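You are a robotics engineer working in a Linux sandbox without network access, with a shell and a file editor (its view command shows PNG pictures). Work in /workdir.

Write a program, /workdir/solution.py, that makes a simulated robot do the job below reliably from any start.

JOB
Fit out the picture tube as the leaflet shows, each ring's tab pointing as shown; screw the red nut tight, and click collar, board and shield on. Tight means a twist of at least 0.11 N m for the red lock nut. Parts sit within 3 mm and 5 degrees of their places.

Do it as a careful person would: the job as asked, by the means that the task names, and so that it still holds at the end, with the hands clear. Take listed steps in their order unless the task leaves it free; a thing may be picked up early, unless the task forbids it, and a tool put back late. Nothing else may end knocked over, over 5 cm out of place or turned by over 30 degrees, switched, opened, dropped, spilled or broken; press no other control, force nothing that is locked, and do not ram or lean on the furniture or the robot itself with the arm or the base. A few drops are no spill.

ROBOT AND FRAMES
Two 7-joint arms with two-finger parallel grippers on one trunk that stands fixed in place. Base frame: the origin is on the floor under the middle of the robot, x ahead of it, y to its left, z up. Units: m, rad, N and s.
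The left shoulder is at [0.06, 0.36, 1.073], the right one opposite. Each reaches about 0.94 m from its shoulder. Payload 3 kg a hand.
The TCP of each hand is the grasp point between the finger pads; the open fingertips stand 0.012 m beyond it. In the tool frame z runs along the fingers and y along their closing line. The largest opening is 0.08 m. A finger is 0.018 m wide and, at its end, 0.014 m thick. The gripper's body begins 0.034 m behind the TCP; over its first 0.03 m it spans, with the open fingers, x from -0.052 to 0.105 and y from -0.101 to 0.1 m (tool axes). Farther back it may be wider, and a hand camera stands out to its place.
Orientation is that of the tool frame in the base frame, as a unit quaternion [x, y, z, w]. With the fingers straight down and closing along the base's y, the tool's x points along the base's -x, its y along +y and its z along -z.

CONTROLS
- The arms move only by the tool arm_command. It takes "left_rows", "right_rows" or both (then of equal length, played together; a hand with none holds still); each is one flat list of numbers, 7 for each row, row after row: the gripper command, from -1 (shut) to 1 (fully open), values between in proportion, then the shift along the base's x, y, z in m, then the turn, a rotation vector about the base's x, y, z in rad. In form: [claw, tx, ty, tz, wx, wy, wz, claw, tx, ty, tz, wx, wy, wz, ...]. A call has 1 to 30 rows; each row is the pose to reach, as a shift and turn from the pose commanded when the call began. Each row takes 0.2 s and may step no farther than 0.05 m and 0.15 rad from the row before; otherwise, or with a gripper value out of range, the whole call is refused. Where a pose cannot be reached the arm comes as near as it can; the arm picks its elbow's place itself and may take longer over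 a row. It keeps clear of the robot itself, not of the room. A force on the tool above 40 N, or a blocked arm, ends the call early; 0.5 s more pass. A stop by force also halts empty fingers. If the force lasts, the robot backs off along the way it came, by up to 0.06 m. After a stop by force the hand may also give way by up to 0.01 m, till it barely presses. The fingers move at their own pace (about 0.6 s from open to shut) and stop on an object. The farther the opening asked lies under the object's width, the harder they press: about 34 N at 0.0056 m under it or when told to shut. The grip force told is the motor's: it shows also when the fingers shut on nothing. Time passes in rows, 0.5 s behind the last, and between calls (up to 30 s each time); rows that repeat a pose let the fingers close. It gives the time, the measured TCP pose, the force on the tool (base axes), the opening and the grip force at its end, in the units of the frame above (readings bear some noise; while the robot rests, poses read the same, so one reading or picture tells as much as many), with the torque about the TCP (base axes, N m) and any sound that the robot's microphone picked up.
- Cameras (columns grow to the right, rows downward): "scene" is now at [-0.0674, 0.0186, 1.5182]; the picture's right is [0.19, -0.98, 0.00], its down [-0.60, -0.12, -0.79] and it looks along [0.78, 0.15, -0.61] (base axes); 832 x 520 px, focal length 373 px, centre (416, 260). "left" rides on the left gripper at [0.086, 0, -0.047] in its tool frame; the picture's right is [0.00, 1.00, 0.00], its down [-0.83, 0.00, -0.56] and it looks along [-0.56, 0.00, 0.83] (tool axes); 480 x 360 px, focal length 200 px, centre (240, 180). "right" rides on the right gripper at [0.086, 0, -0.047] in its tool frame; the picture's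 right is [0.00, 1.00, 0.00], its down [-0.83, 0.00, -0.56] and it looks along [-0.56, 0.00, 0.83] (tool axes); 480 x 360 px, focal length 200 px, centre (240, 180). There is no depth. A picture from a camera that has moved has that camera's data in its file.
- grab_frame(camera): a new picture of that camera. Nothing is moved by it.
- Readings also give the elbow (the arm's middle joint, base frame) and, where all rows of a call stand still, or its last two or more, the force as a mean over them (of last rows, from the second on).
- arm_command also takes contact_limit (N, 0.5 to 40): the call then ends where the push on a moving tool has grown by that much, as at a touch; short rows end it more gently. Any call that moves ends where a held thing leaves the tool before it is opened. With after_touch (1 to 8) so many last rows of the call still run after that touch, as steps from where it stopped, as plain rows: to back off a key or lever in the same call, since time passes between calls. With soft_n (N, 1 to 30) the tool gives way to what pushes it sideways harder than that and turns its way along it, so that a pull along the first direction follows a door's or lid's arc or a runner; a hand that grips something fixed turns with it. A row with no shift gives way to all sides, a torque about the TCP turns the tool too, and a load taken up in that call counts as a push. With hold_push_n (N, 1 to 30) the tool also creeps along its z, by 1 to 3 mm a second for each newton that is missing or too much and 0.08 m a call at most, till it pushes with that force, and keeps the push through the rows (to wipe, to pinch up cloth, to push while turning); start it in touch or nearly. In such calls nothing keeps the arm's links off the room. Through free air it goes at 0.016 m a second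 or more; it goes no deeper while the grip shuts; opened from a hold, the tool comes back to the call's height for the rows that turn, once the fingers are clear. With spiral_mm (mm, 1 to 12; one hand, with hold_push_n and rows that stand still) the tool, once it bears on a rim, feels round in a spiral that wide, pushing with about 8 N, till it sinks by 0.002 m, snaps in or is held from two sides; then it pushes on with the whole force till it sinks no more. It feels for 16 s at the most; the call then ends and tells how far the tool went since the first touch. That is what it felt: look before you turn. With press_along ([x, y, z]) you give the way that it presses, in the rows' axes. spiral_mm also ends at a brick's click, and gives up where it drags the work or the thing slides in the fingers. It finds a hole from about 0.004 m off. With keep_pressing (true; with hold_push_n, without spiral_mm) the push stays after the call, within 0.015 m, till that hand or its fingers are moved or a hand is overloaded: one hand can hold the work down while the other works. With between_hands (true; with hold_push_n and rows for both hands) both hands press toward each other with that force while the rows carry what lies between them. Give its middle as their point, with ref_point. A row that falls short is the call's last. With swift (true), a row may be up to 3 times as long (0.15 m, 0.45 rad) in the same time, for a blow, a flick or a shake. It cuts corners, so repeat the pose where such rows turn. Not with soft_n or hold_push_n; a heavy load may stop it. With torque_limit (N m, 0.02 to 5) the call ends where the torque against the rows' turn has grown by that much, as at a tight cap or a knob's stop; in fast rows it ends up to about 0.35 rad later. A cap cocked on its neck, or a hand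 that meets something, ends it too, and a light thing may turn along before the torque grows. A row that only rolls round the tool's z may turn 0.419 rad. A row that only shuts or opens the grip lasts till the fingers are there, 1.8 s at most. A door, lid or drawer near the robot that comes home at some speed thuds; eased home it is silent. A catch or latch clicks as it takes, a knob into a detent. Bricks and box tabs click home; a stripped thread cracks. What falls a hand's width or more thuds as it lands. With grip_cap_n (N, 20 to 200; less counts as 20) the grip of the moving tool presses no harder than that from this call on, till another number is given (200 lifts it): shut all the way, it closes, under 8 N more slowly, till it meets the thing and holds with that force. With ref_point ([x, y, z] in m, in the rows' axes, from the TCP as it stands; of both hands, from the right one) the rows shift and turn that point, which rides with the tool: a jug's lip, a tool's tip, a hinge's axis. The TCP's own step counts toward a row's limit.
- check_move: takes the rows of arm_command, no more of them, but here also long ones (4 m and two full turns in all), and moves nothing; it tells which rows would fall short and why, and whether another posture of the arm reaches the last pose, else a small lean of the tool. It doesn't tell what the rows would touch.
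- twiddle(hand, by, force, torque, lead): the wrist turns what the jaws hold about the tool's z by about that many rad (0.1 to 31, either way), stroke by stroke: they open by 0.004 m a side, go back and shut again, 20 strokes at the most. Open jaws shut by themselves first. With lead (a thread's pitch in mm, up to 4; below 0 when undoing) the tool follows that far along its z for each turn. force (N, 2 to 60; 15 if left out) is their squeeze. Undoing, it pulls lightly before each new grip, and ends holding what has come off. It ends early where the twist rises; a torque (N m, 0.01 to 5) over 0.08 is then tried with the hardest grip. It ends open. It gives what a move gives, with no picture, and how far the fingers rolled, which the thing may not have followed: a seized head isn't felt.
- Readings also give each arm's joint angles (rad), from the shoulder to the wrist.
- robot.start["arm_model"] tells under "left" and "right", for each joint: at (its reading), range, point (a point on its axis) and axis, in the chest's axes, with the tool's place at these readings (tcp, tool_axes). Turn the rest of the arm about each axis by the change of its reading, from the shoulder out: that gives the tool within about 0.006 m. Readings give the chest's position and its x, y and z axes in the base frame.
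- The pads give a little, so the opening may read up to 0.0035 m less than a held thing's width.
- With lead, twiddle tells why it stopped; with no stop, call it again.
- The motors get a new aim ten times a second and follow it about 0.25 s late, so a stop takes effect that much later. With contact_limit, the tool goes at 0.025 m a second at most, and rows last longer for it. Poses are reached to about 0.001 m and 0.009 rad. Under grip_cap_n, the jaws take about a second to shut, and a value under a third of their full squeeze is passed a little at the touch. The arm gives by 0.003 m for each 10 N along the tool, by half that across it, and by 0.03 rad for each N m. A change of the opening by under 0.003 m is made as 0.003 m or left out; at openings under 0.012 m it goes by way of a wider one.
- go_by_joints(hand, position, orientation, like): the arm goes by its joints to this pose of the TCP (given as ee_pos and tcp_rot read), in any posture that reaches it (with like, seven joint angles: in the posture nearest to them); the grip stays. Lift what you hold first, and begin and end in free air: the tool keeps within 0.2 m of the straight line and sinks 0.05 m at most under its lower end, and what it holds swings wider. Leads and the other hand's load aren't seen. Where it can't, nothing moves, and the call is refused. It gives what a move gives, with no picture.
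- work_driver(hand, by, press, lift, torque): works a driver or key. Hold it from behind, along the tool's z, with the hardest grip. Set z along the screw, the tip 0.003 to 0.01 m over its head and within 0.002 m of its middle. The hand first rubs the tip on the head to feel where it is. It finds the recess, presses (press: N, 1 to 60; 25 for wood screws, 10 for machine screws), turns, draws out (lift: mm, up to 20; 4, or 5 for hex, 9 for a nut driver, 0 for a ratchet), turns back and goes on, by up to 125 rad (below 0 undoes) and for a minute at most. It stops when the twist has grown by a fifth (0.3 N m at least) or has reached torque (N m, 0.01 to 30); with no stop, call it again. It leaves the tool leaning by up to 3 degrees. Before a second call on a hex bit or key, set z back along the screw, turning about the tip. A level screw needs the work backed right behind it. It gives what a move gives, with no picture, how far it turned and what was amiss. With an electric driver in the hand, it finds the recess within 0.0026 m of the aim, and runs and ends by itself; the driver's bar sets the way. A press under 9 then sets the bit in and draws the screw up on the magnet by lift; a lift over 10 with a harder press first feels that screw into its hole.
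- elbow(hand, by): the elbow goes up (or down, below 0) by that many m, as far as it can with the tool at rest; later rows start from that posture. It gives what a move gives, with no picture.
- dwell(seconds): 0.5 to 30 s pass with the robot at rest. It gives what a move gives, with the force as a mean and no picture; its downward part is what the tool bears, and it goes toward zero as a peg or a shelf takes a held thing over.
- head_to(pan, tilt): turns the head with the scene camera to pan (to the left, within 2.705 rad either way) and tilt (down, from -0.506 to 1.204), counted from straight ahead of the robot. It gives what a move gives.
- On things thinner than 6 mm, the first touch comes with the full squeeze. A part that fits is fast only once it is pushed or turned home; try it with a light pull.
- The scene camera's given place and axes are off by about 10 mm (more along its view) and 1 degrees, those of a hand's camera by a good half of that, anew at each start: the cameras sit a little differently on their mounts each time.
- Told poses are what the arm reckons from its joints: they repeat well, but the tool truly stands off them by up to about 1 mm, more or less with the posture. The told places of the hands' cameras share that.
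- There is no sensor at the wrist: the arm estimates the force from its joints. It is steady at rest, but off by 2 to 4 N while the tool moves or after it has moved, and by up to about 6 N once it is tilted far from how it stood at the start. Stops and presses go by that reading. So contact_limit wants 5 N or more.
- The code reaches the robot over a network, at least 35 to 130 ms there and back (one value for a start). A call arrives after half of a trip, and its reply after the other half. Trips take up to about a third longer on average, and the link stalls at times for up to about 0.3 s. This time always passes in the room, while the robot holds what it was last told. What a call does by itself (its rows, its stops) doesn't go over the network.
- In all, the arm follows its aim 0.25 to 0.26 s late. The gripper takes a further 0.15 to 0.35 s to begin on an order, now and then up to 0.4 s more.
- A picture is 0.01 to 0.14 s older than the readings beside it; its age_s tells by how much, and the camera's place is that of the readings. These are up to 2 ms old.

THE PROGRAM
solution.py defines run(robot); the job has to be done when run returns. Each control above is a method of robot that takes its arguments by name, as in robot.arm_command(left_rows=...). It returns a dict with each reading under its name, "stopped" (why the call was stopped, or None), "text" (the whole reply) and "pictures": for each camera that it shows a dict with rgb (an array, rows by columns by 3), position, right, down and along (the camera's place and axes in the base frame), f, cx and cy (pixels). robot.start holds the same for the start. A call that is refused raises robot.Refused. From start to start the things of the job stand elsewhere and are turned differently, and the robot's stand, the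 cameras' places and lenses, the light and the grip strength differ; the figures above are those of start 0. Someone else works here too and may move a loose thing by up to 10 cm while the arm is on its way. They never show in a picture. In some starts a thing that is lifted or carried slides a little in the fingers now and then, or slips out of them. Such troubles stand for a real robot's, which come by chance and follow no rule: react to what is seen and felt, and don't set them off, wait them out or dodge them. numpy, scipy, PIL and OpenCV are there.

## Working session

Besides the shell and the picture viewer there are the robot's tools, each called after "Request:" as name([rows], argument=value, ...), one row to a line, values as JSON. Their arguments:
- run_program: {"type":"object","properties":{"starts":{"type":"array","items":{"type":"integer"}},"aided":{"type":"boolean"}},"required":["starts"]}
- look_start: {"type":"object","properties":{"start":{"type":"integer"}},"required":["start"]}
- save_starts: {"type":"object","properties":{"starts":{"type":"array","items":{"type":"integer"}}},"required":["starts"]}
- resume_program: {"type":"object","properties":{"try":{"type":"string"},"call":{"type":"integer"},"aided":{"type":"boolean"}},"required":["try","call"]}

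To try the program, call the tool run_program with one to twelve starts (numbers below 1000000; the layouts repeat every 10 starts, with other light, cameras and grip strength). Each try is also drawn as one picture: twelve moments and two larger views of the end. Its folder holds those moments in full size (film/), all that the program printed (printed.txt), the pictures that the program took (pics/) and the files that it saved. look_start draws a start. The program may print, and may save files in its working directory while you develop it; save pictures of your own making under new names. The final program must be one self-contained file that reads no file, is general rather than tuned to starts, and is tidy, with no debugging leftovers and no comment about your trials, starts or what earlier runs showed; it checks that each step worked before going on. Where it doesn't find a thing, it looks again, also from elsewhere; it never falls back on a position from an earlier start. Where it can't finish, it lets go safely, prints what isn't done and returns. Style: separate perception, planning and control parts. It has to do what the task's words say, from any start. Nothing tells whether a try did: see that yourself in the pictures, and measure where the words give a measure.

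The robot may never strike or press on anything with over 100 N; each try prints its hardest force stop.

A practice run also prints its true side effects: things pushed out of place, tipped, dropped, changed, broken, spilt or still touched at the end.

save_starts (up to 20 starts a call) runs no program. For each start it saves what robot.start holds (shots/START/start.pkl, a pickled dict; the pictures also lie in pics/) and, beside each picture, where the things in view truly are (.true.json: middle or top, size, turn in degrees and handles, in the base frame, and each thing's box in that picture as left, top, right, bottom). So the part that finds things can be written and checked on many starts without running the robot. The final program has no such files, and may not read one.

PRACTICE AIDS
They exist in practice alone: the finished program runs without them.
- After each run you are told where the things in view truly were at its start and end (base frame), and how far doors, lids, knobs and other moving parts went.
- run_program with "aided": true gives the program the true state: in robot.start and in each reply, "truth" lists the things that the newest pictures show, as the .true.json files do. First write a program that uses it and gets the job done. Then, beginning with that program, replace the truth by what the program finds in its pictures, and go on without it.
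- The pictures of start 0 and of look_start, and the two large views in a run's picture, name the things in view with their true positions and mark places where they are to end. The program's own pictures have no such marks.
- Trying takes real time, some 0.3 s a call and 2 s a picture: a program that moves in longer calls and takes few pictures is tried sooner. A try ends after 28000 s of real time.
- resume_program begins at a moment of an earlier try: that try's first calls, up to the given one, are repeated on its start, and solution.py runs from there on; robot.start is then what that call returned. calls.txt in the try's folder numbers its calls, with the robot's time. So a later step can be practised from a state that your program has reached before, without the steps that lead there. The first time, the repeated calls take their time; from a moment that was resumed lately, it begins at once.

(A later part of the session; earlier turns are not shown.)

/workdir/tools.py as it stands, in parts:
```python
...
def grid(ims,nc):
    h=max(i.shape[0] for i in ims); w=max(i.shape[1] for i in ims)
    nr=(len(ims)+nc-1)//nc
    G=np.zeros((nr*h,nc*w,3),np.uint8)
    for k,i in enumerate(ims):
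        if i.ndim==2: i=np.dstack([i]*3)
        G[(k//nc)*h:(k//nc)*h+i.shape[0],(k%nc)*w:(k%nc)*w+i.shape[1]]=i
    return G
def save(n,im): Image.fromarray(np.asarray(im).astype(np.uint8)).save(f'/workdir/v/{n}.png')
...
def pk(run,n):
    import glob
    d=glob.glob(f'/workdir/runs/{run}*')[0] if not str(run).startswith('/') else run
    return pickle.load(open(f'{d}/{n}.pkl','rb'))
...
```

```bash
cd /workdir && cat src/30_camera.py src/32_fit.py
```

```text
# ======================================================================================
# Perception
# ======================================================================================

# Colour classes as (low, high) ranges of hue (degrees), saturation and value, in a picture
# whose white balance and brightness have been evened out.
ANY = (-999, 999)
COLOURS = {
    "purple": ((253, 310), (0.2, 9), (0.15, 9)),
    "green": ((85, 175), (0.2, 9), (0.15, 9)),
    "yellow": ((40, 75), (0.4, 9), (0.4, 9)),
    "red": ((-25, 14), (0.42, 9), (0.15, 9)),
    "blue": ((200, 252), (0.2, 9), (0.15, 9)),
    "copper": ((11, 26), (0.54, 9), (0.2, 9)),
    "brown": ((16, 36), (0.54, 9), (0.25, 9)),
    "tan": ((14, 36), (0.38, 9), (0.22, 9)),
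    "wood": ((20, 42), (0.25, 0.62), (0.2, 9)),
    "white": (ANY, (-9, 0.24), (0.52, 9)),
    "steel": (ANY, (-9, 0.24), (0.36, 9)),
    "grey": (ANY, (-9, 0.2), (0.33, 9)),
    "dark": (ANY, ANY, (-9, 0.42)),
    "black": (ANY, (-9, 0.5), (-9, 0.35)),
}
LOOK_ALIKE = ({"white", "steel", "grey"}, {"dark", "black"}, {"copper", "brown", "tan", "wood"})


def alike(colour, other):
    return colour == other or any({colour, other} <= group for group in LOOK_ALIKE)


def colour_match(hsv, colour):
    """How well (0 to 1) each pixel fits a colour class."""
    match = np.ones(hsv.shape[:-1], np.float32)
    for channel, ((low, high), softness) in enumerate(zip(COLOURS[colour], (6, 0.12, 0.14))):
        inside = np.minimum(hsv[..., channel] - low, high - hsv[..., channel])
        match *= np.clip(0.5 + inside / softness, 0, 1)
    return match


def sample(image, pixels):
    """Bilinear samples of `image` at pixels[..., (column, row)]."""
    flat = pixels.reshape(-1, 2).astype(np.float32)
    padded = np.zeros((len(flat) // 1000 + 1, 1000, 2), np.float32)
    padded.reshape(-1, 2)[:len(flat)] = flat
    values = cv2.remap(image, padded, None, cv2.INTER_LINEAR, borderMode=cv2.BORDER_REPLICATE)
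    values = values.reshape(-1, *image.shape[2:])[:len(flat)]
    return values.reshape(*pixels.shape[:-1], *image.shape[2:])


class View:
    """A picture of a hand camera with the place that it was taken from."""

    def __init__(self, picture, hand, tool, gap):
        self.hand, self.tool, self.gap = hand, tool, gap
        self.rgb = np.asarray(picture["rgb"], np.uint8)
        self.focal = float(picture["f"])
        self.centre = np.array([picture["cx"], picture["cy"]], float) - 0.5
        axes = np.array([picture["right"], picture["down"], picture["along"]], float).T
        self.told = pose(picture["position"], Rotation.from_matrix(axes).as_rotvec())
        self.camera = self.told
        self.maps = {}

    def finger_tint(self):
        """The colour cast, read off the grey fingers."""
        spots = [(0.0105, side * (self.gap / 2 + y), z) for side in (-1, 1)
                 for y in (0.008, 0.011, 0.014) for z in (-0.018, -0.021, -0.024)]
        colours = sample(self.rgb, self.project(apply(self.tool, np.array(spots)))[0]) + 1.0
        return np.median(colours / colours[:, 1:2], axis=0)

    def balance(self, tint):
        """Evens out the colour cast, and the brightness by that of the wood in view."""
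        hsv = cv2.cvtColor(np.float32(self.rgb / (255 * tint)), cv2.COLOR_RGB2HSV)
        hsv[..., 0] = (hsv[..., 0] + 40) % 360 - 40
        wood = hsv[colour_match(hsv, "wood") > 0.5, 2]
        if len(wood) > 3000:
            hsv[..., 2] *= np.clip(0.62 / np.quantile(wood, 0.6), 0.7, 1.6)
        self.hsv, self.maps = hsv, {}
        self.open = self.open_mask()
        self.smooth = cv2.GaussianBlur(np.float32(self.rgb) / 255, (0, 0), 0.6)

    def colour(self, name):
        if name not in self.maps:
            self.maps[name] = colour_match(self.hsv, name)
        return self.maps[name]

    @property
    def eye(self):
        return self.camera[:3, 3]

    def project(self, points):
        """Pixels and depths of `points`."""
        local = (points - self.eye) @ self.camera[:3, :3]
        depth = np.maximum(local[..., 2], 1e-4)
        return self.centre + self.focal * local[..., :2] / depth[..., None], depth

    def rays(self, pixels):
        local = np.concatenate([(pixels - self.centre) / self.focal, np.ones_like(pixels[..., :1])], -1)
        return unit(local @ self.camera[:3, :3].T)

    def open_mask(self):
        """1 where the camera's own hand does not hide the room."""
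        mask = np.ones(self.rgb.shape[:2], np.uint8)
        mask[338:] = 0
        for side in (-1, 1):
            corners = [(x, side * (self.gap / 2 + y), z) for x in (-0.014, 0.014)
                       for y, z in ((-0.004, 0.016), (0.018, 0.016), (-0.004, -0.04), (0.034, -0.04))]
            pixels, _ = self.project(apply(self.tool, np.array(corners)))
            cv2.fillConvexPoly(mask, cv2.convexHull(np.int32(pixels.clip(-3000, 3000))), 0)
        return mask


class Calibration:
    """Finds how the hand cameras truly sit, from points that several views share."""

    MOUNT_SPREAD = np.array([8 * MM] * 3 + [0.8 * DEG] * 3)
    ARM_SPREAD = np.array([0.4 * MM] * 3 + [0.06 * DEG] * 3)

    def __init__(self):
        self.mount = {hand: np.zeros(6) for hand in HANDS}
        self.views, self.features, self.links = [], [], []
        self.points = np.zeros((0, 3))
        self.tint = {hand: np.ones(3) for hand in HANDS}

    def correct(self, view):
        view.camera = view.told @ pose(self.mount[view.hand][:3], self.mount[view.hand][3:])
        view.balance(self.tint[view.hand])

    def add(self, view):
        """Takes in a view and matches its features with those of the earlier ones."""
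        self.correct(view)
        grey = cv2.cvtColor(view.rgb, cv2.COLOR_RGB2GRAY)
        sift = cv2.SIFT_create(900, contrastThreshold=0.015, enable_precise_upscale=True)
        keys, codes = sift.detectAndCompute(grey, view.open_mask())
        if len(keys) < 2:
            return
        pixels, codes = np.array([key.pt for key in keys]), unit(np.sqrt(codes))
        for index, (other, (other_pixels, other_codes)) in enumerate(zip(self.views, self.features)):
            baseline = unit(other.eye - view.eye)
            mine, theirs = view.rays(pixels), other.rays(other_pixels)
            off_plane = np.abs(unit(np.cross(mine, baseline)) @ theirs.T)
            likeness = np.where(off_plane < 0.1, codes @ other_codes.T, 0)
            best = likeness.argmax(1)
            second, first = np.sqrt(np.abs(2 - 2 * np.partition(likeness, -2, axis=1)[:, -2:].T))
            good = (first < 0.72 * second) & (likeness.argmax(0)[best] == np.arange(len(best)))
            self.links += [((len(self.views), i), (index, best[i])) for i in np.flatnonzero(good)]
        self.views.append(view)
        self.features.append((pixels, codes))

    def _tracks(self):
        """View numbers, track numbers and pixels of the features seen three times or more."""
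        first = np.cumsum([0] + [len(pixels) for pixels, _ in self.features])
        ends = np.array([[first[view] + i for view, i in link] for link in self.links]).reshape(-1, 2)
        graph = sparse.coo_matrix((np.ones(len(ends)), ends.T), (first[-1], first[-1]))
        track = sparse.csgraph.connected_components(graph, directed=False)[1]
        view = np.repeat(np.arange(len(self.views)), np.diff(first))
        _, pair, repeats = np.unique(track * len(self.views) + view, return_inverse=True, return_counts=True)
        keep = repeats[pair] == 1
        keep &= np.bincount(track, keep)[track] >= 3
        pixels = np.concatenate([pixels for pixels, _ in self.features])
        return view[keep], np.unique(track[keep], return_inverse=True)[1], pixels[keep]

    def solve(self):
        """Bundle adjustment of the views' places, tied to the arms' readings by the mounts."""
        seen_in, track, pixels = self._tracks()
        if len(track) < 60:
            return False
        count, tracks = len(self.views), track.max() + 1
        focal = np.array([view.focal for view in self.views])[seen_in, None]
        slopes = (pixels - np.array([view.centre for view in self.views])[seen_in]) / focal
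        state = np.array([self.mount[view.hand] for view in self.views] + [self.mount[h] for h in HANDS])
        ties = np.eye(count + 2)
        ties[np.arange(count), [count + HANDS.index(view.hand) for view in self.views]] = -1
        ties = np.kron(ties, np.eye(6)) / np.r_[np.tile(self.ARM_SPREAD, count), np.tile(self.MOUNT_SPREAD, 2)][:, None]
        weight = np.ones(len(track))
        for scale in np.geomspace(6, 0.4, 14):
            cameras = np.array([view.told @ pose(s[:3], s[3:]) for view, s in zip(self.views, state)])
            axes, eyes = cameras[seen_in, :3, :3], cameras[seen_in, :3, 3]
            by_point = np.concatenate([np.tile(np.eye(2), (len(track), 1, 1)), -slopes[..., None]], 2)
            planes = by_point @ axes.transpose(0, 2, 1)
            for _ in range(2):
                normal = np.einsum("n,nki,nkj->nij", weight, planes, planes)
                total, moment = np.zeros((tracks, 3, 3)), np.zeros((tracks, 3))
                np.add.at(total, track, normal)
                np.add.at(moment, track, np.einsum("nij,nj->ni", normal, eyes))
                spreads = np.linalg.inv(total + 1e-9 * np.eye(3))
                points = np.einsum("nij,nj->ni", spreads, moment)
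                local = np.einsum("nji,nj->ni", axes, points[track] - eyes)
                gain = focal[:, 0] / np.maximum(local[:, 2], 0.03)
                miss = np.einsum("nki,ni->nk", by_point, local) * gain[:, None]
                trust = (1 + (norm(miss) / scale) ** 2) ** -2 * (local[:, 2] > 0.05)
                used, weight = weight, (trust + 1e-9) * gain ** 2 / 0.3 ** 2
            by_camera = np.concatenate([-by_point, np.cross(by_point, local[:, None])], 2)
            own, pull = np.zeros((count + 2, 6, 6)), np.zeros((count + 2, 6))
            np.add.at(own, seen_in, np.einsum("n,nki,nkj->nij", used, by_camera, by_camera))
            np.add.at(pull, seen_in, np.einsum("n,nki,nk->ni", used / gain, by_camera, miss))
            shared = np.zeros((tracks, count + 2, 6, 3))
            shared[track, seen_in] = np.einsum("n,nki,nkj->nij", used, by_camera, planes)
            shared = shared.reshape(tracks, -1, 3)
            system = sparse.block_diag(own).toarray() + ties.T @ ties
            system -= np.tensordot(shared @ spreads, shared, ([0, 2], [0, 2]))
            state = state - np.linalg.solve(system, pull.ravel() + ties.T @ ties @ state.ravel()).reshape(-1, 6)
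        for view, camera in zip(self.views, cameras):
            view.camera = camera
        for hand in {view.hand for view in self.views}:
            self.tint[hand] = np.median([view.finger_tint() for view in self.views if view.hand == hand], axis=0)
        for view in self.views:
            view.balance(self.tint[view.hand])
        self.mount = dict(zip(HANDS, state[count:]))
        sound = np.bincount(track, norm(miss) < 0.8) >= 3
        self.points = points[sound & (np.trace(spreads, axis1=1, axis2=2) < (4 * MM) ** 2)]
        self.debug = (len(track), np.median(norm(miss)), np.sqrt(np.diag(np.linalg.inv(system)))[-12:], state)
        return len(self.points) >= 20


def colour_samples(kind, frame, eye, rays, cell, others=()):
    """What a grid of rays would show of a part, as {colour: (points, weights)}.

    The points are in the part's frame.  Those of a colour weigh positive, those just beside
    it negative, so that a perfect match sums to 1.  `cell` is the grid's pitch at the part.
    """
    reach, index, solids = cast([(kind.shape, frame), *others], eye, rays.reshape(-1, 3))
    reach, index = reach.reshape(rays.shape[:2]), index.reshape(rays.shape[:2])
    own = (index >= 0) & (index < len(kind.shape))
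    names = [solid.colour for solid in solids] + ["nothing"]
    found = {}
    for colour in sorted({solid.colour for solid in kind.shape} - {None}):
        inside = own & np.array([name == colour for name in names])[index]
        if inside.sum() < 4:
            continue
        gap, nearest = ndimage.distance_transform_edt(~inside, return_indices=True)
        differs = np.array([name is not None and not alike(name, colour) for name in names])[index]
        beside = differs & (gap * cell < max(3.5 * MM, 0.06 * kind.radius, 1.5 * cell))
        depth = np.where(own, reach, reach[tuple(nearest)])
        points, weights = [], []
        for cells, sign in ((inside, 1), (beside, -1)):
            chosen = np.flatnonzero(cells)
            chosen = chosen[np.random.default_rng(0).permutation(len(chosen))[:120]]
            points.append(eye + rays.reshape(-1, 3)[chosen] * depth.ravel()[chosen, None])
            weights.append(np.full(len(chosen), sign * inside.sum() ** 0.33 / max(len(chosen), 20)))
        found[colour] = (apply(inverse(frame), np.concatenate(points)), np.concatenate(weights))
    total = sum(weights[weights > 0].sum() for _, weights in found.values())
    return {colour: (points, weights / total) for colour, (points, weights) in found.items()}


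class Template:
    """The colours that a view should show of a part at about a given pose."""

    def __init__(self, kind, frame, view, others=()):
        self.view, self.samples = view, {}
        pixels, depth = view.project(apply(frame, kind.skin))
        scale = view.focal / np.median(depth)
        low = np.maximum(pixels.min(0) - 5 * MM * scale, 0)
        high = np.minimum(pixels.max(0) + 5 * MM * scale, view.rgb.shape[1::-1])
        self.size = 0.0
        if (high - low).min() > 4 and depth.min() > 0.02:
            pitch = max((high - low).max() / 70, 0.7)
            grid = np.dstack(np.meshgrid(*[np.arange(a, b, pitch) for a, b in zip(low, high)]))
            others = [*others, (hand_shape(view.gap), view.tool)]
            self.samples = colour_samples(kind, frame, view.eye, view.rays(grid), pitch / scale, others)
            inside = ((pixels >= low) & (pixels <= high)).all(1).mean()
            self.size = scale * inside ** 2 * bool(self.samples)

    def scores(self, frames):
        """How well the picture fits the part at each of these poses (1: perfectly)."""
        total = np.zeros(len(frames))
        local = (inverse(self.view.camera) @ frames)[:, :3].astype(np.float32)
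        for colour, (points, weights) in self.samples.items():
            seen = np.float32(np.c_[points, np.ones(len(points))]) @ local.transpose(0, 2, 1)
            pixels = seen[..., :2] * (self.view.focal / np.maximum(seen[..., 2:], 1e-3)) + self.view.centre
            total += sample(self.view.colour(colour), pixels) @ weights
        return total


def colour_scores(templates, frames):
    sizes = np.array([template.size for template in templates])
    return sizes @ [template.scores(frames) for template in templates] / max(sizes.sum(), 1e-9)


def visible_edges(kind, frame, view, others):
    """The edges of a part that a view should show: points and directions in the part's
    frame, and the colours on their two sides (None where unknown or the same)."""
    eye = apply(inverse(frame), view.eye)
    spacing = max(2 * norm(eye) / view.focal, kind.radius / 40)
    edges = [(*solid.edges(eye, spacing), number) for number, solid in enumerate(kind.shape) if solid.sharp]
    points, directions = (np.concatenate([edge[k] for edge in edges]) for k in (0, 1))
    owner = np.concatenate([np.full(len(edge[0]), edge[2]) for edge in edges])
    pixels, across = edge_pixels(view, frame, points, directions)
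    keep = ((pixels > 6) & (pixels < np.subtract(view.rgb.shape[1::-1], 7))).all(1)
    points, directions, owner, pixels, across = (a[keep] for a in (points, directions, owner, pixels, across))
    bodies = [(kind.shape, frame), *others, (hand_shape(view.gap), view.tool)]
    rays = view.rays(np.concatenate([pixels + shift * across for shift in (-0.3, 0.3, -3, 3)]))
    reach, index, solids = cast(bodies, view.eye, rays)
    behind, index = reach.reshape(4, -1) - norm(apply(frame, points) - view.eye), index.reshape(4, -1)
    mine = index[:2] == owner
    outline = (mine[0] != mine[1]) & (np.where(mine[0], behind[1], behind[0]) > -1.5 * MM)
    crease = mine.all(0) & (behind[:2].max(0) > -0.6 * MM)
    names = np.array([solid.colour for solid in solids] + [None], object)
    at_hand = (index >= len(solids) - len(bodies[-1][0])).any(0)
    keep = (outline | crease) & ~at_hand
    sides = names[index[:2, keep]]
    sides[:, [alike(*pair) for pair in sides.T]] = None
    return points[keep], directions[keep], sides


def edge_pixels(view, frame, points, directions):
    """Where edge points lie in a view, and the unit steps across the edges there."""
    pixels = view.project(apply(frame, points))[0]
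    along = unit(view.project(apply(frame, points + 0.1 * MM * directions))[0] - pixels)
    return pixels, np.c_[-along[:, 1], along[:, 0]]


def match_edges(view, pixels, across, sides, slack):
    """How far across each edge the picture's edge lies, and how clear that is (0 to 1)."""
    offsets = np.arange(-2.5 * slack - 2, 2.5 * slack + 2.1, 0.5)
    line = pixels[:, None] + offsets[:, None] * across[:, None]
    colours = sample(view.smooth, line)
    slope = norm(colours[:, 2:] - colours[:, :-2])[:, 1:-1]
    change = np.zeros(line.shape[:2])
    for colour in set(sides.ravel()) - {None}:
        sign = (sides[1] == colour) * 1.0 - (sides[0] == colour)
        change += sign[:, None] * sample(view.colour(colour), line)
    known = (sides != None).any(0)[:, None]  # noqa: E711
    expected = np.where(known, np.clip(0.3 + 1.5 * (change[:, 4:] - change[:, :-4]), 0, 1), 0.5)
    offsets = offsets[2:-2]
    peak = (slope[:, 1:-1] >= slope[:, 2:]) & (slope[:, 1:-1] > slope[:, :-2])
    clear = (slope / (slope + 0.08) * expected)[:, 1:-1] * peak
    best = (clear * np.exp(-0.5 * (offsets[1:-1] / slack) ** 2)).argmax(1)
    rows = np.arange(len(best))
    before, top, after = (slope[rows, best + k] for k in range(3))
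    fine = 0.25 * (before - after) / np.minimum(before - 2 * top + after, -1e-6)
    return offsets[best + 1] + np.clip(fine, -0.25, 0.25), clear[rows, best]


class Fit:
    """Finds the pose of a part in some views, near a guess.

    `doubt` holds the guess's likely error along and about the three `axes`; `others` are
    bodies that may hide the part.  Results: frame, score (colours), support (edges).
    """

    def __init__(self, kind, views, guess, doubt, axes=np.eye(3), others=(), search=True):
        self.kind, self.views, self.guess, self.others = kind, views, guess, list(others)
        self.basis = np.kron(np.eye(2), axes) * doubt
        self.frame, self.support, self.error = guess, 0.0, np.array(doubt)
        if search:
            self._search()
        for slack in (2.0, 1.2, 0.8):
            self._snap(slack)
        self.score = colour_scores(self._templates(), self.frame[None])[0]

    def _templates(self):
        return [Template(self.kind, self.frame, view, self.others) for view in self.views]

    def _search(self):
        """A narrowing random search for the pose at which the colours fit best."""
        random, middle, width = np.random.default_rng(0), np.zeros(6), np.full(6, 1.2)
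        for round_number in range(6):
            if round_number % 3 == 0:
                templates = self._templates()
            tries = middle + width * np.r_[np.zeros((1, 6)), random.normal(size=(250, 6))]
            steps = tries @ self.basis.T
            frames = np.tile(self.guess, (len(steps), 1, 1))
            frames[:, :3, :3] = Rotation.from_rotvec(steps[:, 3:]).as_matrix() @ self.guess[:3, :3]
            frames[:, :3, 3] += steps[:, :3]
            order = np.argsort(0.004 * (tries ** 2).sum(1) - colour_scores(templates, frames))
            middle, width = tries[order[0]], 0.45 * width + 0.3 * tries[order[:12]].std(0)
            self.frame = frames[order[0]]

    def _snap(self, slack):
        """Gauss-Newton steps that lay the part's edges on those in the pictures."""
        edges = [(view, *visible_edges(self.kind, self.frame, view, self.others)) for view in self.views]
        edges = [edge for edge in edges if len(edge[1]) > 8]
        prior = np.linalg.inv(self.basis @ self.basis.T)
        for _ in range(4 if edges else 0):
            system, pull, agree = prior.copy(), prior @ step_between(self.frame, self.guess), []
            for view, points, directions, sides in edges:
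                pixels, across = edge_pixels(view, self.frame, points, directions)
                miss, clear = match_edges(view, pixels, across, sides, slack)
                world = apply(self.frame, points)
                slope = np.c_[across, -(across * (pixels - view.centre)).sum(1) / view.focal]
                slope = slope @ view.camera[:3, :3].T * view.focal / view.project(world)[1][:, None]
                slope = np.c_[slope, np.cross(world - self.frame[:3, 3], slope)]
                weight = clear / (1 + (miss / (0.6 * slack)) ** 2) ** 2 * min(1, 150 / len(miss)) / 0.7 ** 2
                system += slope.T @ (slope * weight[:, None])
                pull += slope.T @ (weight * miss)
                agree.append((clear > 0.15) & (np.abs(miss) < 1))
            self.frame = nudged(self.frame, np.linalg.solve(system, pull))
            self.support = np.concatenate(agree).mean()
            self.error = np.sqrt(np.diag(np.linalg.inv(system)))


class TopView:
    """Views merged into pictures from straight above, of any level over the table."""

    def __init__(self, views, low, high, table, cell):
        self.views, self.low, self.table, self.cell = views, np.asarray(low), table, cell
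        self.size = tuple(np.ceil((high - self.low) / cell).astype(int))
        self.layers = {}

    def place(self, column, row):
        return self.low + self.cell * np.stack([column, row], -1)

    def warp(self, view, image, height):
        """A view's image as it falls on the level `height` over the table."""
        grid = np.array([[self.cell, 0, self.low[0]], [0, self.cell, self.low[1]],
                         [0, 0, self.table + height], [0, 0, 1]])
        lens = np.array([[view.focal, 0, view.centre[0]], [0, view.focal, view.centre[1]], [0, 0, 1]])
        matrix = lens @ (inverse(view.camera) @ grid)[:3]
        depth = matrix[2, 0] * np.arange(self.size[0]) + matrix[2, 1] * np.arange(self.size[1])[:, None] + matrix[2, 2]
        warped = cv2.warpPerspective(image, matrix, self.size, flags=cv2.INTER_LINEAR | cv2.WARP_INVERSE_MAP)
        return warped * (depth > 0.03)

    def layer(self, colour, height):
        """The match with a colour at that level; nearer and steeper views count for more."""
        level = round(height / (4 * MM))
        if (colour, level) not in self.layers:
            total, weights = 0, 1e-9
            for view in self.views:
                weight = np.float32(view.open * self._sharpness(view))
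                total = total + self.warp(view, view.colour(colour) * weight, level * 4 * MM)
                weights = weights + self.warp(view, weight, level * 4 * MM)
            self.layers[colour, level] = np.float32(total / weights)
        return self.layers[colour, level]

    def _sharpness(self, view):
        if "sharpness" not in view.maps:
            pixels = np.dstack(np.meshgrid(*map(np.arange, view.rgb.shape[1::-1]))).astype(float)
            steepness = np.maximum(-view.rays(pixels)[..., 2], 0)
            view.maps["sharpness"] = np.float32(steepness ** 6 / (view.eye[2] - self.table) ** 4)
        return view.maps["sharpness"]

    def candidates(self, kind, count, lifts=(0.0,), period=None):
        """The best upright poses for a part that stands at one of the `lifts`, with scores."""
        margin = int(np.ceil((1.06 * kind.radius + 5 * MM) / self.cell)) + 1
        ticks = np.arange(-margin, margin + 0.1, 0.5 if margin < 20 else 1) * self.cell
        rays = unit(np.dstack([*np.meshgrid(ticks, ticks), np.full((len(ticks),) * 2, -20.0)]))
        samples = colour_samples(kind, np.eye(4), 20 * UP, rays, ticks[1] - ticks[0])
        period = kind.period if period is None else period
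        yaws = spread(0, period, min(15 * DEG, 2.5 * self.cell / kind.radius))
        best, choice = np.full(self.size[::-1], -9.0, np.float32), np.zeros(self.size[::-1], int)
        options = list(itertools.product(lifts, yaws))
        for number, (lift, yaw) in enumerate(options):
            score = np.zeros_like(best)
            for colour, (points, weights) in samples.items():
                points = apply(upright(UP * lift, yaw), points)
                cells = np.round(points[:, :2] / self.cell).astype(int).clip(-margin, margin) + margin
                bands = np.round((points[:, 2] - lift) / (12 * MM))
                for band in np.unique(bands):
                    kernel, mine = np.zeros((2 * margin + 1,) * 2, np.float32), bands == band
                    np.add.at(kernel, (cells[mine, 1], cells[mine, 0]), weights[mine])
                    score += cv2.filter2D(self.layer(colour, points[mine, 2].mean()), -1, kernel)
            choice[score > best] = number
            best = np.maximum(best, score)
        found = []
        for _ in range(count):
            row, column = np.unravel_index(best.argmax(), best.shape)
            lift, yaw = options[choice[row, column]]
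            found.append((best[row, column], upright((*self.place(column, row), self.table + lift), yaw)))
            cv2.circle(best, (int(column), int(row)), int(0.8 * kind.radius / self.cell), -9.0, -1)
        return found
```

```bash
cd /workdir && cat tools.py kin.py base2.py
```

```text
import pickle, json, numpy as np, cv2
from PIL import Image
def load(s):
    return pickle.load(open(f'/workdir/shots/{s}/start.pkl','rb'))
def truth(s):
    out=[]
    seen=set()
    for c in ('scene','left','right'):
        for t in json.load(open(f'/workdir/shots/{s}/pics/000_{c}.true.json'))['things']:
            k=(t['name'],tuple(t['centre']))
            if k not in seen:
                seen.add(k); out.append(t)
    return out
def grid(ims,nc):
    h=max(i.shape[0] for i in ims); w=max(i.shape[1] for i in ims)
    nr=(len(ims)+nc-1)//nc
    G=np.zeros((nr*h,nc*w,3),np.uint8)
    for k,i in enumerate(ims):
        if i.ndim==2: i=np.dstack([i]*3)
        G[(k//nc)*h:(k//nc)*h+i.shape[0],(k%nc)*w:(k%nc)*w+i.shape[1]]=i
    return G
def save(n,im): Image.fromarray(np.asarray(im).astype(np.uint8)).save(f'/workdir/v/{n}.png')
def up(im,k): return cv2.resize(im,None,fx=k,fy=k,interpolation=cv2.INTER_CUBIC)
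def pk(run,n):
    import glob
    d=glob.glob(f'/workdir/runs/{run}*')[0] if not str(run).startswith('/') else run
    return pickle.load(open(f'{d}/{n}.pkl','rb'))
def rect(pic,o,ex,ey,w,h,res):
    # sample plane o+ u*ex + v*ey, u in [0,w], v in [0,h]
    u,v=np.meshgrid(np.arange(int(w/res))*res,np.arange(int(h/res))*res)
    P=np.array(o)+u[...,None]*np.array(ex)+v[...,None]*np.array(ey)-pic['position']
    z=P@pic['along']
    x=pic['cx']+pic['f']*(P@pic['right'])/z-0.5; y=pic['cy']+pic['f']*(P@pic['down'])/z-0.5
    return cv2.remap(pic['rgb'],x.astype(np.float32),y.astype(np.float32),cv2.INTER_CUBIC)
def ray(pic,u,v):
    d=pic['along']+(u+0.5-pic['cx'])/pic['f']*pic['right']+(v+0.5-pic['cy'])/pic['f']*pic['down']
    return d/np.linalg.norm(d)
def tri(obs):
    A=np.zeros((3,3)); b=np.zeros(3)
    for pic,u,v in obs:
        d=ray(pic,u,v); M=np.eye(3)-np.outer(d,d); A+=M; b+=M@pic['position']
    return np.linalg.solve(A,b)
def proj(pic,P):
    P=np.asarray(P,float)-pic['position']; z=P@pic['along']
    return np.stack([pic['cx']+pic['f']*(P@pic['right'])/z-0.5,pic['cy']+pic['f']*(P@pic['down'])/z-0.5],-1)
def ruled(pic,c,ex,ey,w,h,res=0.0002,lab=(0,0),step=0.01,gain=1.0):
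    "view of the plane through c; ex right, ey up; ticks in mm"
    ex=np.array(ex,float); ey=np.array(ey,float)
    im=rect(pic,np.array(c)-ex*w/2+ey*h/2,ex,-ey,w,h,res)
    im=(255*(im/255.)**(1/gain)).astype(np.uint8).copy()
    H,W=im.shape[:2]
    xs=np.arange(np.ceil((lab[0]-w/2)/step),(lab[0]+w/2)/step)*step; ys=np.arange(np.ceil((lab[1]-h/2)/step),(lab[1]+h/2)/step)*step
    for x in xs:
        u=int(round((x-lab[0]+w/2)/res)); cv2.putText(im,'%d'%round(x*1000),(u-8,12),0,0.38,(0,255,255),1)
        for y in ys:
            v=int(round((lab[1]+h/2-y)/res)); cv2.line(im,(u-2,v),(u+2,v),(0,255,255),1); cv2.line(im,(u,v-2),(u,v+2),(0,255,255),1)
    for y in ys:
        v=int(round((lab[1]+h/2-y)/res)); cv2.putText(im,'%d'%round(y*1000),(0,v+4),0,0.38,(0,255,255),1)
    return im
def side(pic,c,w,h,res=0.0002,z0=0.86,**k):
    d=np.array(c)-pic['position']; d[2]=0; d/=np.linalg.norm(d)
    return ruled(pic,c,[d[1],-d[0],0],[0,0,1],w,h,res,lab=(0,c[2]-z0),**k)
def top(pic,c,w,h,res=0.0002,yaw=-90,**k):
    a=np.radians(yaw)
    return ruled(pic,c,[np.cos(a),np.sin(a),0],[-np.sin(a),np.cos(a),0],w,h,res,**k)
def survey(s):
    d='/workdir/runs/%s_start%d'%('013' if s in(17,18) else '014',s)
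    st=pickle.load(open(d+'/start.pkl','rb'))
    out=[dict(pic=st['pictures'][h],read=st,hand=h,name='s'+h[0]) for h in('left','right')]
    for n in 'a0 a1 b0 b1 b2 b3'.split():
        for h in('left','right'):
            out.append(dict(pk(d,n+h[0]),hand=h,name=n+h[0]))
    return st,out
def mkview(v,hand=None):
    import lib
    from scipy.spatial.transform import Rotation
    h=hand or v['hand']; r=v['read']
    return lib.View(v['pic'],h,lib.pose(r[h+'_ee_pos'],Rotation.from_quat(r[h+'_tcp_rot']).as_rotvec()),r[h+'_finger_gap'])
def calview(p):
    import lib
    v=lib.View(p,'left',np.eye(4),0.08); return v
def overlay(v,bodies,k=3,half=None,col=(0,255,255),im=None,sp=0.0015):
    import lib
    im=up(v.rgb,k).copy() if im is None else im; allp=[]
    for shape,T in bodies:
        for s in shape:
            P=lib.apply(T,s.edges(lib.apply(lib.inverse(T),v.eye),sp)[0]); d=lib.norm(P-v.eye)
            r,_,_=lib.cast(bodies,v.eye,(P-v.eye)/d[:,None]); P=P[r>d-0.0015]
            q=(v.project(P)[0]+0.5)*k-0.5; allp.append(q)
            for x,y in q:
                if 0<=x<im.shape[1]-1 and 0<=y<im.shape[0]-1: im[int(round(y)),int(round(x))]=col
    q=np.concatenate(allp); c=(q.min(0)+q.max(0))/2
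    if half is None: return im
    return cv2.getRectSubPix(im,(2*half,2*half),(float(round(c[0]))+.5,float(round(c[1]))+.5))
def tpose(t,kind):
    import lib
    c=np.array(t['centre']); yaw=np.radians(t['yaw']-90); T=lib.upright(c,yaw)
    lo,hi=kind.skin.min(0),kind.skin.max(0); m=(lo+hi)/2
    if kind.name=='yoke': m=np.array([0,0,0.035])
    return T@lib.pose(-m)
def KINDS():
    import lib
    return {'picture tube':lib.TUBE,'blue degaussing coil':lib.COIL,'deflection yoke':lib.YOKE,'purple magnet ring':lib.PURPLE,'green magnet ring':lib.GREEN,'yellow magnet ring':lib.YELLOW,'white spacer':lib.SPACER,'red lock nut':lib.NUT,'steel neck collar':lib.COLLAR,'brown neck board':lib.BOARD,'tin shield':lib.SHIELD,'ring board':lib.TRAY}
def calibrated(s):
    import lib
    st,V=survey(s); c=lib.Calibration(); views=[mkview(v) for v in V]
    for v in views: c.add(v)
    c.solve(); return st,views,c
def closeup(p,hand='left',gap=0.08,tint=None):
    import lib
    v=lib.View(p,hand,np.eye(4),gap)
    m=np.eye(4); m[:3,:3]=np.array([[0,1,0],[-0.8268,0,-0.5625],[-0.5625,0,0.8268]]).T; m[:3,3]=[0.086,0,-0.047]
    v.tool=v.told@np.linalg.inv(m); v.balance(v.finger_tint()); return v
import numpy as np
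from scipy.spatial.transform import Rotation as Rot
def fk(m,q,chest=np.array([0,0,1.073])):
    R=np.eye(3); t=np.zeros(3); pts=[]; axs=[]
    for a,p,d in zip(m['axis'],m['point'],np.array(q)-m['at']):
        a=np.array(a)/np.linalg.norm(a); p=np.array(p)
        pts.append(R@p+t+chest); axs.append(R@a)
        Q=Rot.from_rotvec(a*d).as_matrix()
        t=t+R@(p-Q@p); R=R@Q
    return R@m['tcp']+t+chest, R@np.array(m['tool_axes']).T, np.array(pts), np.array(axs)
import numpy as np, cv2, pickle
from scipy.spatial.transform import Rotation as Rot
DOWN=Rot.from_quat([0,1,0,0])
def Rz(a): return Rot.from_rotvec([0,0,np.radians(a)])
def Ry(a): return Rot.from_rotvec([0,np.radians(a),0])
def Rx(a): return Rot.from_rotvec([np.radians(a),0,0])
class Bot:
    def __init__(s,robot):
        s.r=robot; s.last=st=robot.start if 'left_ee_pos' in robot.start else robot.dwell(seconds=0.5); s.gap={h:min(0.08,st[h+'_finger_gap']) if st[h+'_grip_force']<5 else 0 for h in('left','right')}; s.n=0
        s.aim={h:s.pose(h) for h in ('left','right')}
    def pose(s,h): return np.array(s.last[h+'_ee_pos']),Rot.from_quat(s.last[h+'_tcp_rot'])
    def say(s,h,tag):
        L=s.last; p,R=s.pose(h)
        extra=[l for l in L['text'].split('\n') if not l.startswith(('left_','right_','time','chest','head','left joints','right joints'))]
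        print(h[0],tag,np.round(p,4),'F',L[h+'_contact_force'],'gap',L[h+'_finger_gap'],L[h+'_grip_force'],[e[:150] for e in extra])
    def go(s,h,p=None,R=None,gap=None,step=0.04,astep=0.14,hold=0,tag='',**kw):
        if gap is not None: s.gap[h]=gap
        p0,R0=s.aim[h]
        if p is None: p=p0
        if R is None: R=R0
        p=np.array(p,float)
        while True:
            p0,R0=s.aim[h]
            d=p-p0; w=(R*R0.inv()).as_rotvec()
            n=max(1,int(np.ceil(max(np.linalg.norm(d)/step,np.linalg.norm(w)/astep))))
            rows=[[s.gap[h]/0.04-1,*(d*min(k,n)/n),*(w*min(k,n)/n)] for k in range(1,n+1+hold)][:30]
            s.last=s.r.arm_command(**{h+'_rows':[float(x) for r in rows for x in r]},**kw)
            s.aim[h]=(p0+rows[-1][1:4],Rot.from_rotvec(rows[-1][4:])*R0)
            p1,R1=s.pose(h)
            if s.last['stopped'] or np.linalg.norm(p1-s.aim[h][0])>0.003 or 'hold_push_n' in kw:
                s.aim[h]=(p1,R1 if (R1*s.aim[h][1].inv()).magnitude()>0.02 else s.aim[h][1]); break
            if n<=30: break
        if tag or s.last['stopped'] or np.linalg.norm(p1-p)>0.003: s.say(h,tag+' err'+str(np.round(1000*(p1-p),1)))
        return s.last
    def dz(s,h,d,**kw): return s.go(h,s.aim[h][0]+[0,0,d],**kw)
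    def shot(s,c,name=None):
        r=s.r.grab_frame(camera=c); pic=r['pictures'][c]
        s.n+=1; s.truth=r.get('truth')
        pickle.dump({'pic':pic,'truth':r.get('truth'),'read':{k:v for k,v in s.last.items() if k not in('pictures','truth')}},open(f'{name or "s%03d"%s.n}.pkl','wb'))
        return pic
    def tell(s,name):
        for t in s.truth or []:
            if name in t['name']: print('   T',t['name'],t['centre'],t['yaw'],t['tilt'],t['foot_top_z'])
CAM=np.array([0.086,0,-0.047]); ALONG=np.array([-0.5625,0,0.8268])
def view_pose(target,dist,R):
    return np.array(target)-R.apply(ALONG*dist+CAM)
```

```bash
cd /workdir && python3 -c "
from tools import *
import glob
print(sorted(glob.glob('runs/015_start1/*')))
ims=[]
for n in ['arm0r','arm0s','arm1r','arm1s','arm2r','arm2s']:
    try:
        d=pk('015',n); ims.append(cv2.resize(d['pic']['rgb'],(640,440)))
    except Exception as e: print(e)
save('a',grid(ims,2))
"; ls runs; cat exp.py
```

```text
['runs/015_start1/arm0r.pkl', 'runs/015_start1/arm0s.pkl', 'runs/015_start1/arm1r.pkl', 'runs/015_start1/arm1s.pkl', 'runs/015_start1/arm2r.pkl', 'runs/015_start1/arm2s.pkl', 'runs/015_start1/board_done.pkl', 'runs/015_start1/board_over.pkl', 'runs/015_start1/calls.txt', 'runs/015_start1/film', 'runs/015_start1/film.png', 'runs/015_start1/pics', 'runs/015_start1/printed.txt', 'runs/015_start1/s001.pkl', 'runs/015_start1/s002.pkl', 'runs/015_start1/s003.pkl', 'runs/015_start1/s004.pkl', 'runs/015_start1/s005.pkl', 'runs/015_start1/s007.pkl', 'runs/015_start1/s012.pkl', 'runs/015_start1/s013.pkl', 'runs/015_start1/shield_done.pkl', 'runs/015_start1/shield_flat.pkl', 'runs/015_start1/shield_low.pkl', 'runs/015_start1/shield_over.pkl', 'runs/015_start1/solution.py']
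002_start4
003_start1
004_start1
005_start1
006_start1
007_start1
008_start1
009_start1
010_start1
011_start1
012_start1
013_start10
013_start11
013_start12
013_start13
013_start14
013_start15
013_start16
013_start17
013_start18
013_start19
014_start10
014_start11
014_start12
014_start13
014_start14
014_start15
014_start16
014_start19
015_start1
def run(robot):
    b=Bot(robot); L='left'; Rr='right'
    N=np.array([0.7277,0.195,0.86]); ty=-94
    spot=np.array([0.634,-0.005,0.868])
    def find(name,near):
        return min((t for t in b.truth if name in t['name']),key=lambda t:np.linalg.norm(np.array(t['centre'])[:2]-near[:2]))
    def tell(name,near=N):
        t=find(name,np.array(near)); print('   T',t['name'],t['centre'],t['yaw'],t['tilt'],t['foot_top_z']); return t
    def extra(): print('   X',[l[:110] for l in b.last['text'].split('\n') if not l.startswith(('left','right_','chest','head'))], b.last['left_ee_pos'], b.last['left_contact_force'])
    b.go(L,[N[0],N[1],1.0455],step=0.02,gap=0.052)
    for tq in (0.22,0.32,0.45,0.65,0.9):
        b.last=robot.twiddle(hand=L,by=2.0,force=15,torque=tq,lead=1.5); extra(); txt=b.last['text']; b.aim[L]=b.pose(L); b.gap[L]=0.06
        b.shot(L); print(tq,[(n,find(n,N)['yaw']) for n in ('nut','yellow','green','purple','yoke','tube')])
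        if 'crack' in txt: break
    b.dz(L,0.07)
    def relay(name,c,w,z,yaw,yaw2):
        Rg=Rz(yaw)*DOWN
        b.go(Rr,[c[0],c[1],0.96],Rg,gap=w+0.014); b.go(Rr,[c[0],c[1],0.90],Rg); b.go(Rr,[c[0],c[1],z],Rg,step=0.005)
        b.go(Rr,gap=0,hold=1); b.dz(Rr,0.025,step=0.01)
        b.go(Rr,spot+[0,0,0.05],Rz(yaw2)*DOWN)
        b.go(Rr,spot+[0,0,0.005],contact_limit=6,step=0.005); b.go(Rr,gap=w+0.012,hold=1); b.dz(Rr,0.06); b.go(Rr,[0.55,-0.25,1.0])
    def fetch(name,w,yaw,z):
        b.go(L,[0.6,0.05,1.14],DOWN,gap=w+0.012); b.go(L,spot+[0,0,0.05],Rz(yaw)*DOWN); b.shot(L,name+'_flat'); t=tell(name,spot)
        c=np.array(t['centre'])
        b.go(L,[c[0],c[1],z],contact_limit=6,step=0.005)
        b.go(L,gap=0,hold=1); b.dz(L,0.03,step=0.01); b.go(L,[0.6,0.05,1.13])
    def press(name,n,**k):
        b.last=robot.arm_command(left_rows=[-1,0,0,0,0,0,0]*10,hold_push_n=n,**k); extra(); b.aim[L]=b.pose(L); b.shot(L); tell(name)
    def raw(g,dz):
        b.last=robot.arm_command(left_rows=[g,0,0,dz,0,0,0]*2); print('raw',g,dz); extra(); b.aim[L]=b.pose(L)
    c=np.array([0.827,0.472]); Rg=Rz(-127)*DOWN
    b.go(L,[0.75,0.42,1.12],Rg,gap=0.075); b.go(L,[c[0],c[1],0.90])
    b.go(L,[c[0],c[1],0.8745],step=0.01,contact_limit=6); b.go(L,gap=0,hold=1)
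    b.dz(L,0.03,step=0.01); b.go(L,[0.76,0.40,1.12]); b.go(L,[N[0],N[1],1.11],Rz(-4)*DOWN,step=0.025); b.shot(L,'board_over'); tell('neck board')
    b.go(L,[N[0],N[1],1.07],contact_limit=6,step=0.004); extra()
    press('neck board',28); raw(-1,0); raw(-1,0.002); raw(0.85,0); raw(0.85,0.01); raw(0.85,0.04); b.gap[L]=0.075; b.shot(L,'board_done')
    relay('shield',[0.588,-0.262],0.028,0.8765,22-90,4-90); fetch('shield',0.028,4-90,0.8855)
    M=N+0.006*np.array([np.cos(np.radians(-4)),np.sin(np.radians(-4)),0])+[0.001,0.001,0]
    b.go(L,[M[0],M[1],1.12],Rz(-94)*DOWN,step=0.025); b.shot(L,'shield_over'); tell('shield')
    b.go(L,[M[0],M[1],1.085],contact_limit=6,step=0.004); extra(); b.shot(L,'shield_low'); tell('shield')
    press('shield',15,spiral_mm=3); press('shield',28)
    b.go(L,gap=0.036,hold=1); b.dz(L,0.06); b.shot(L,'shield_done'); tell('shield')
    b.go(L,[0.5,0.25,1.2],DOWN); b.go(Rr,[0.5,-0.25,1.2],Rz(90)*Ry(-45)*DOWN)
    for k,(p,R) in enumerate((([0.52,0.25,1.17],DOWN),([0.55,0.35,1.25],Rx(80)*DOWN),([0.65,0.3,1.2],Rx(45)*Ry(-40)*DOWN))):
        b.go(L,p,R,hold=1); b.shot(Rr,f'arm{k}r'); b.shot('scene',f'arm{k}s')
```

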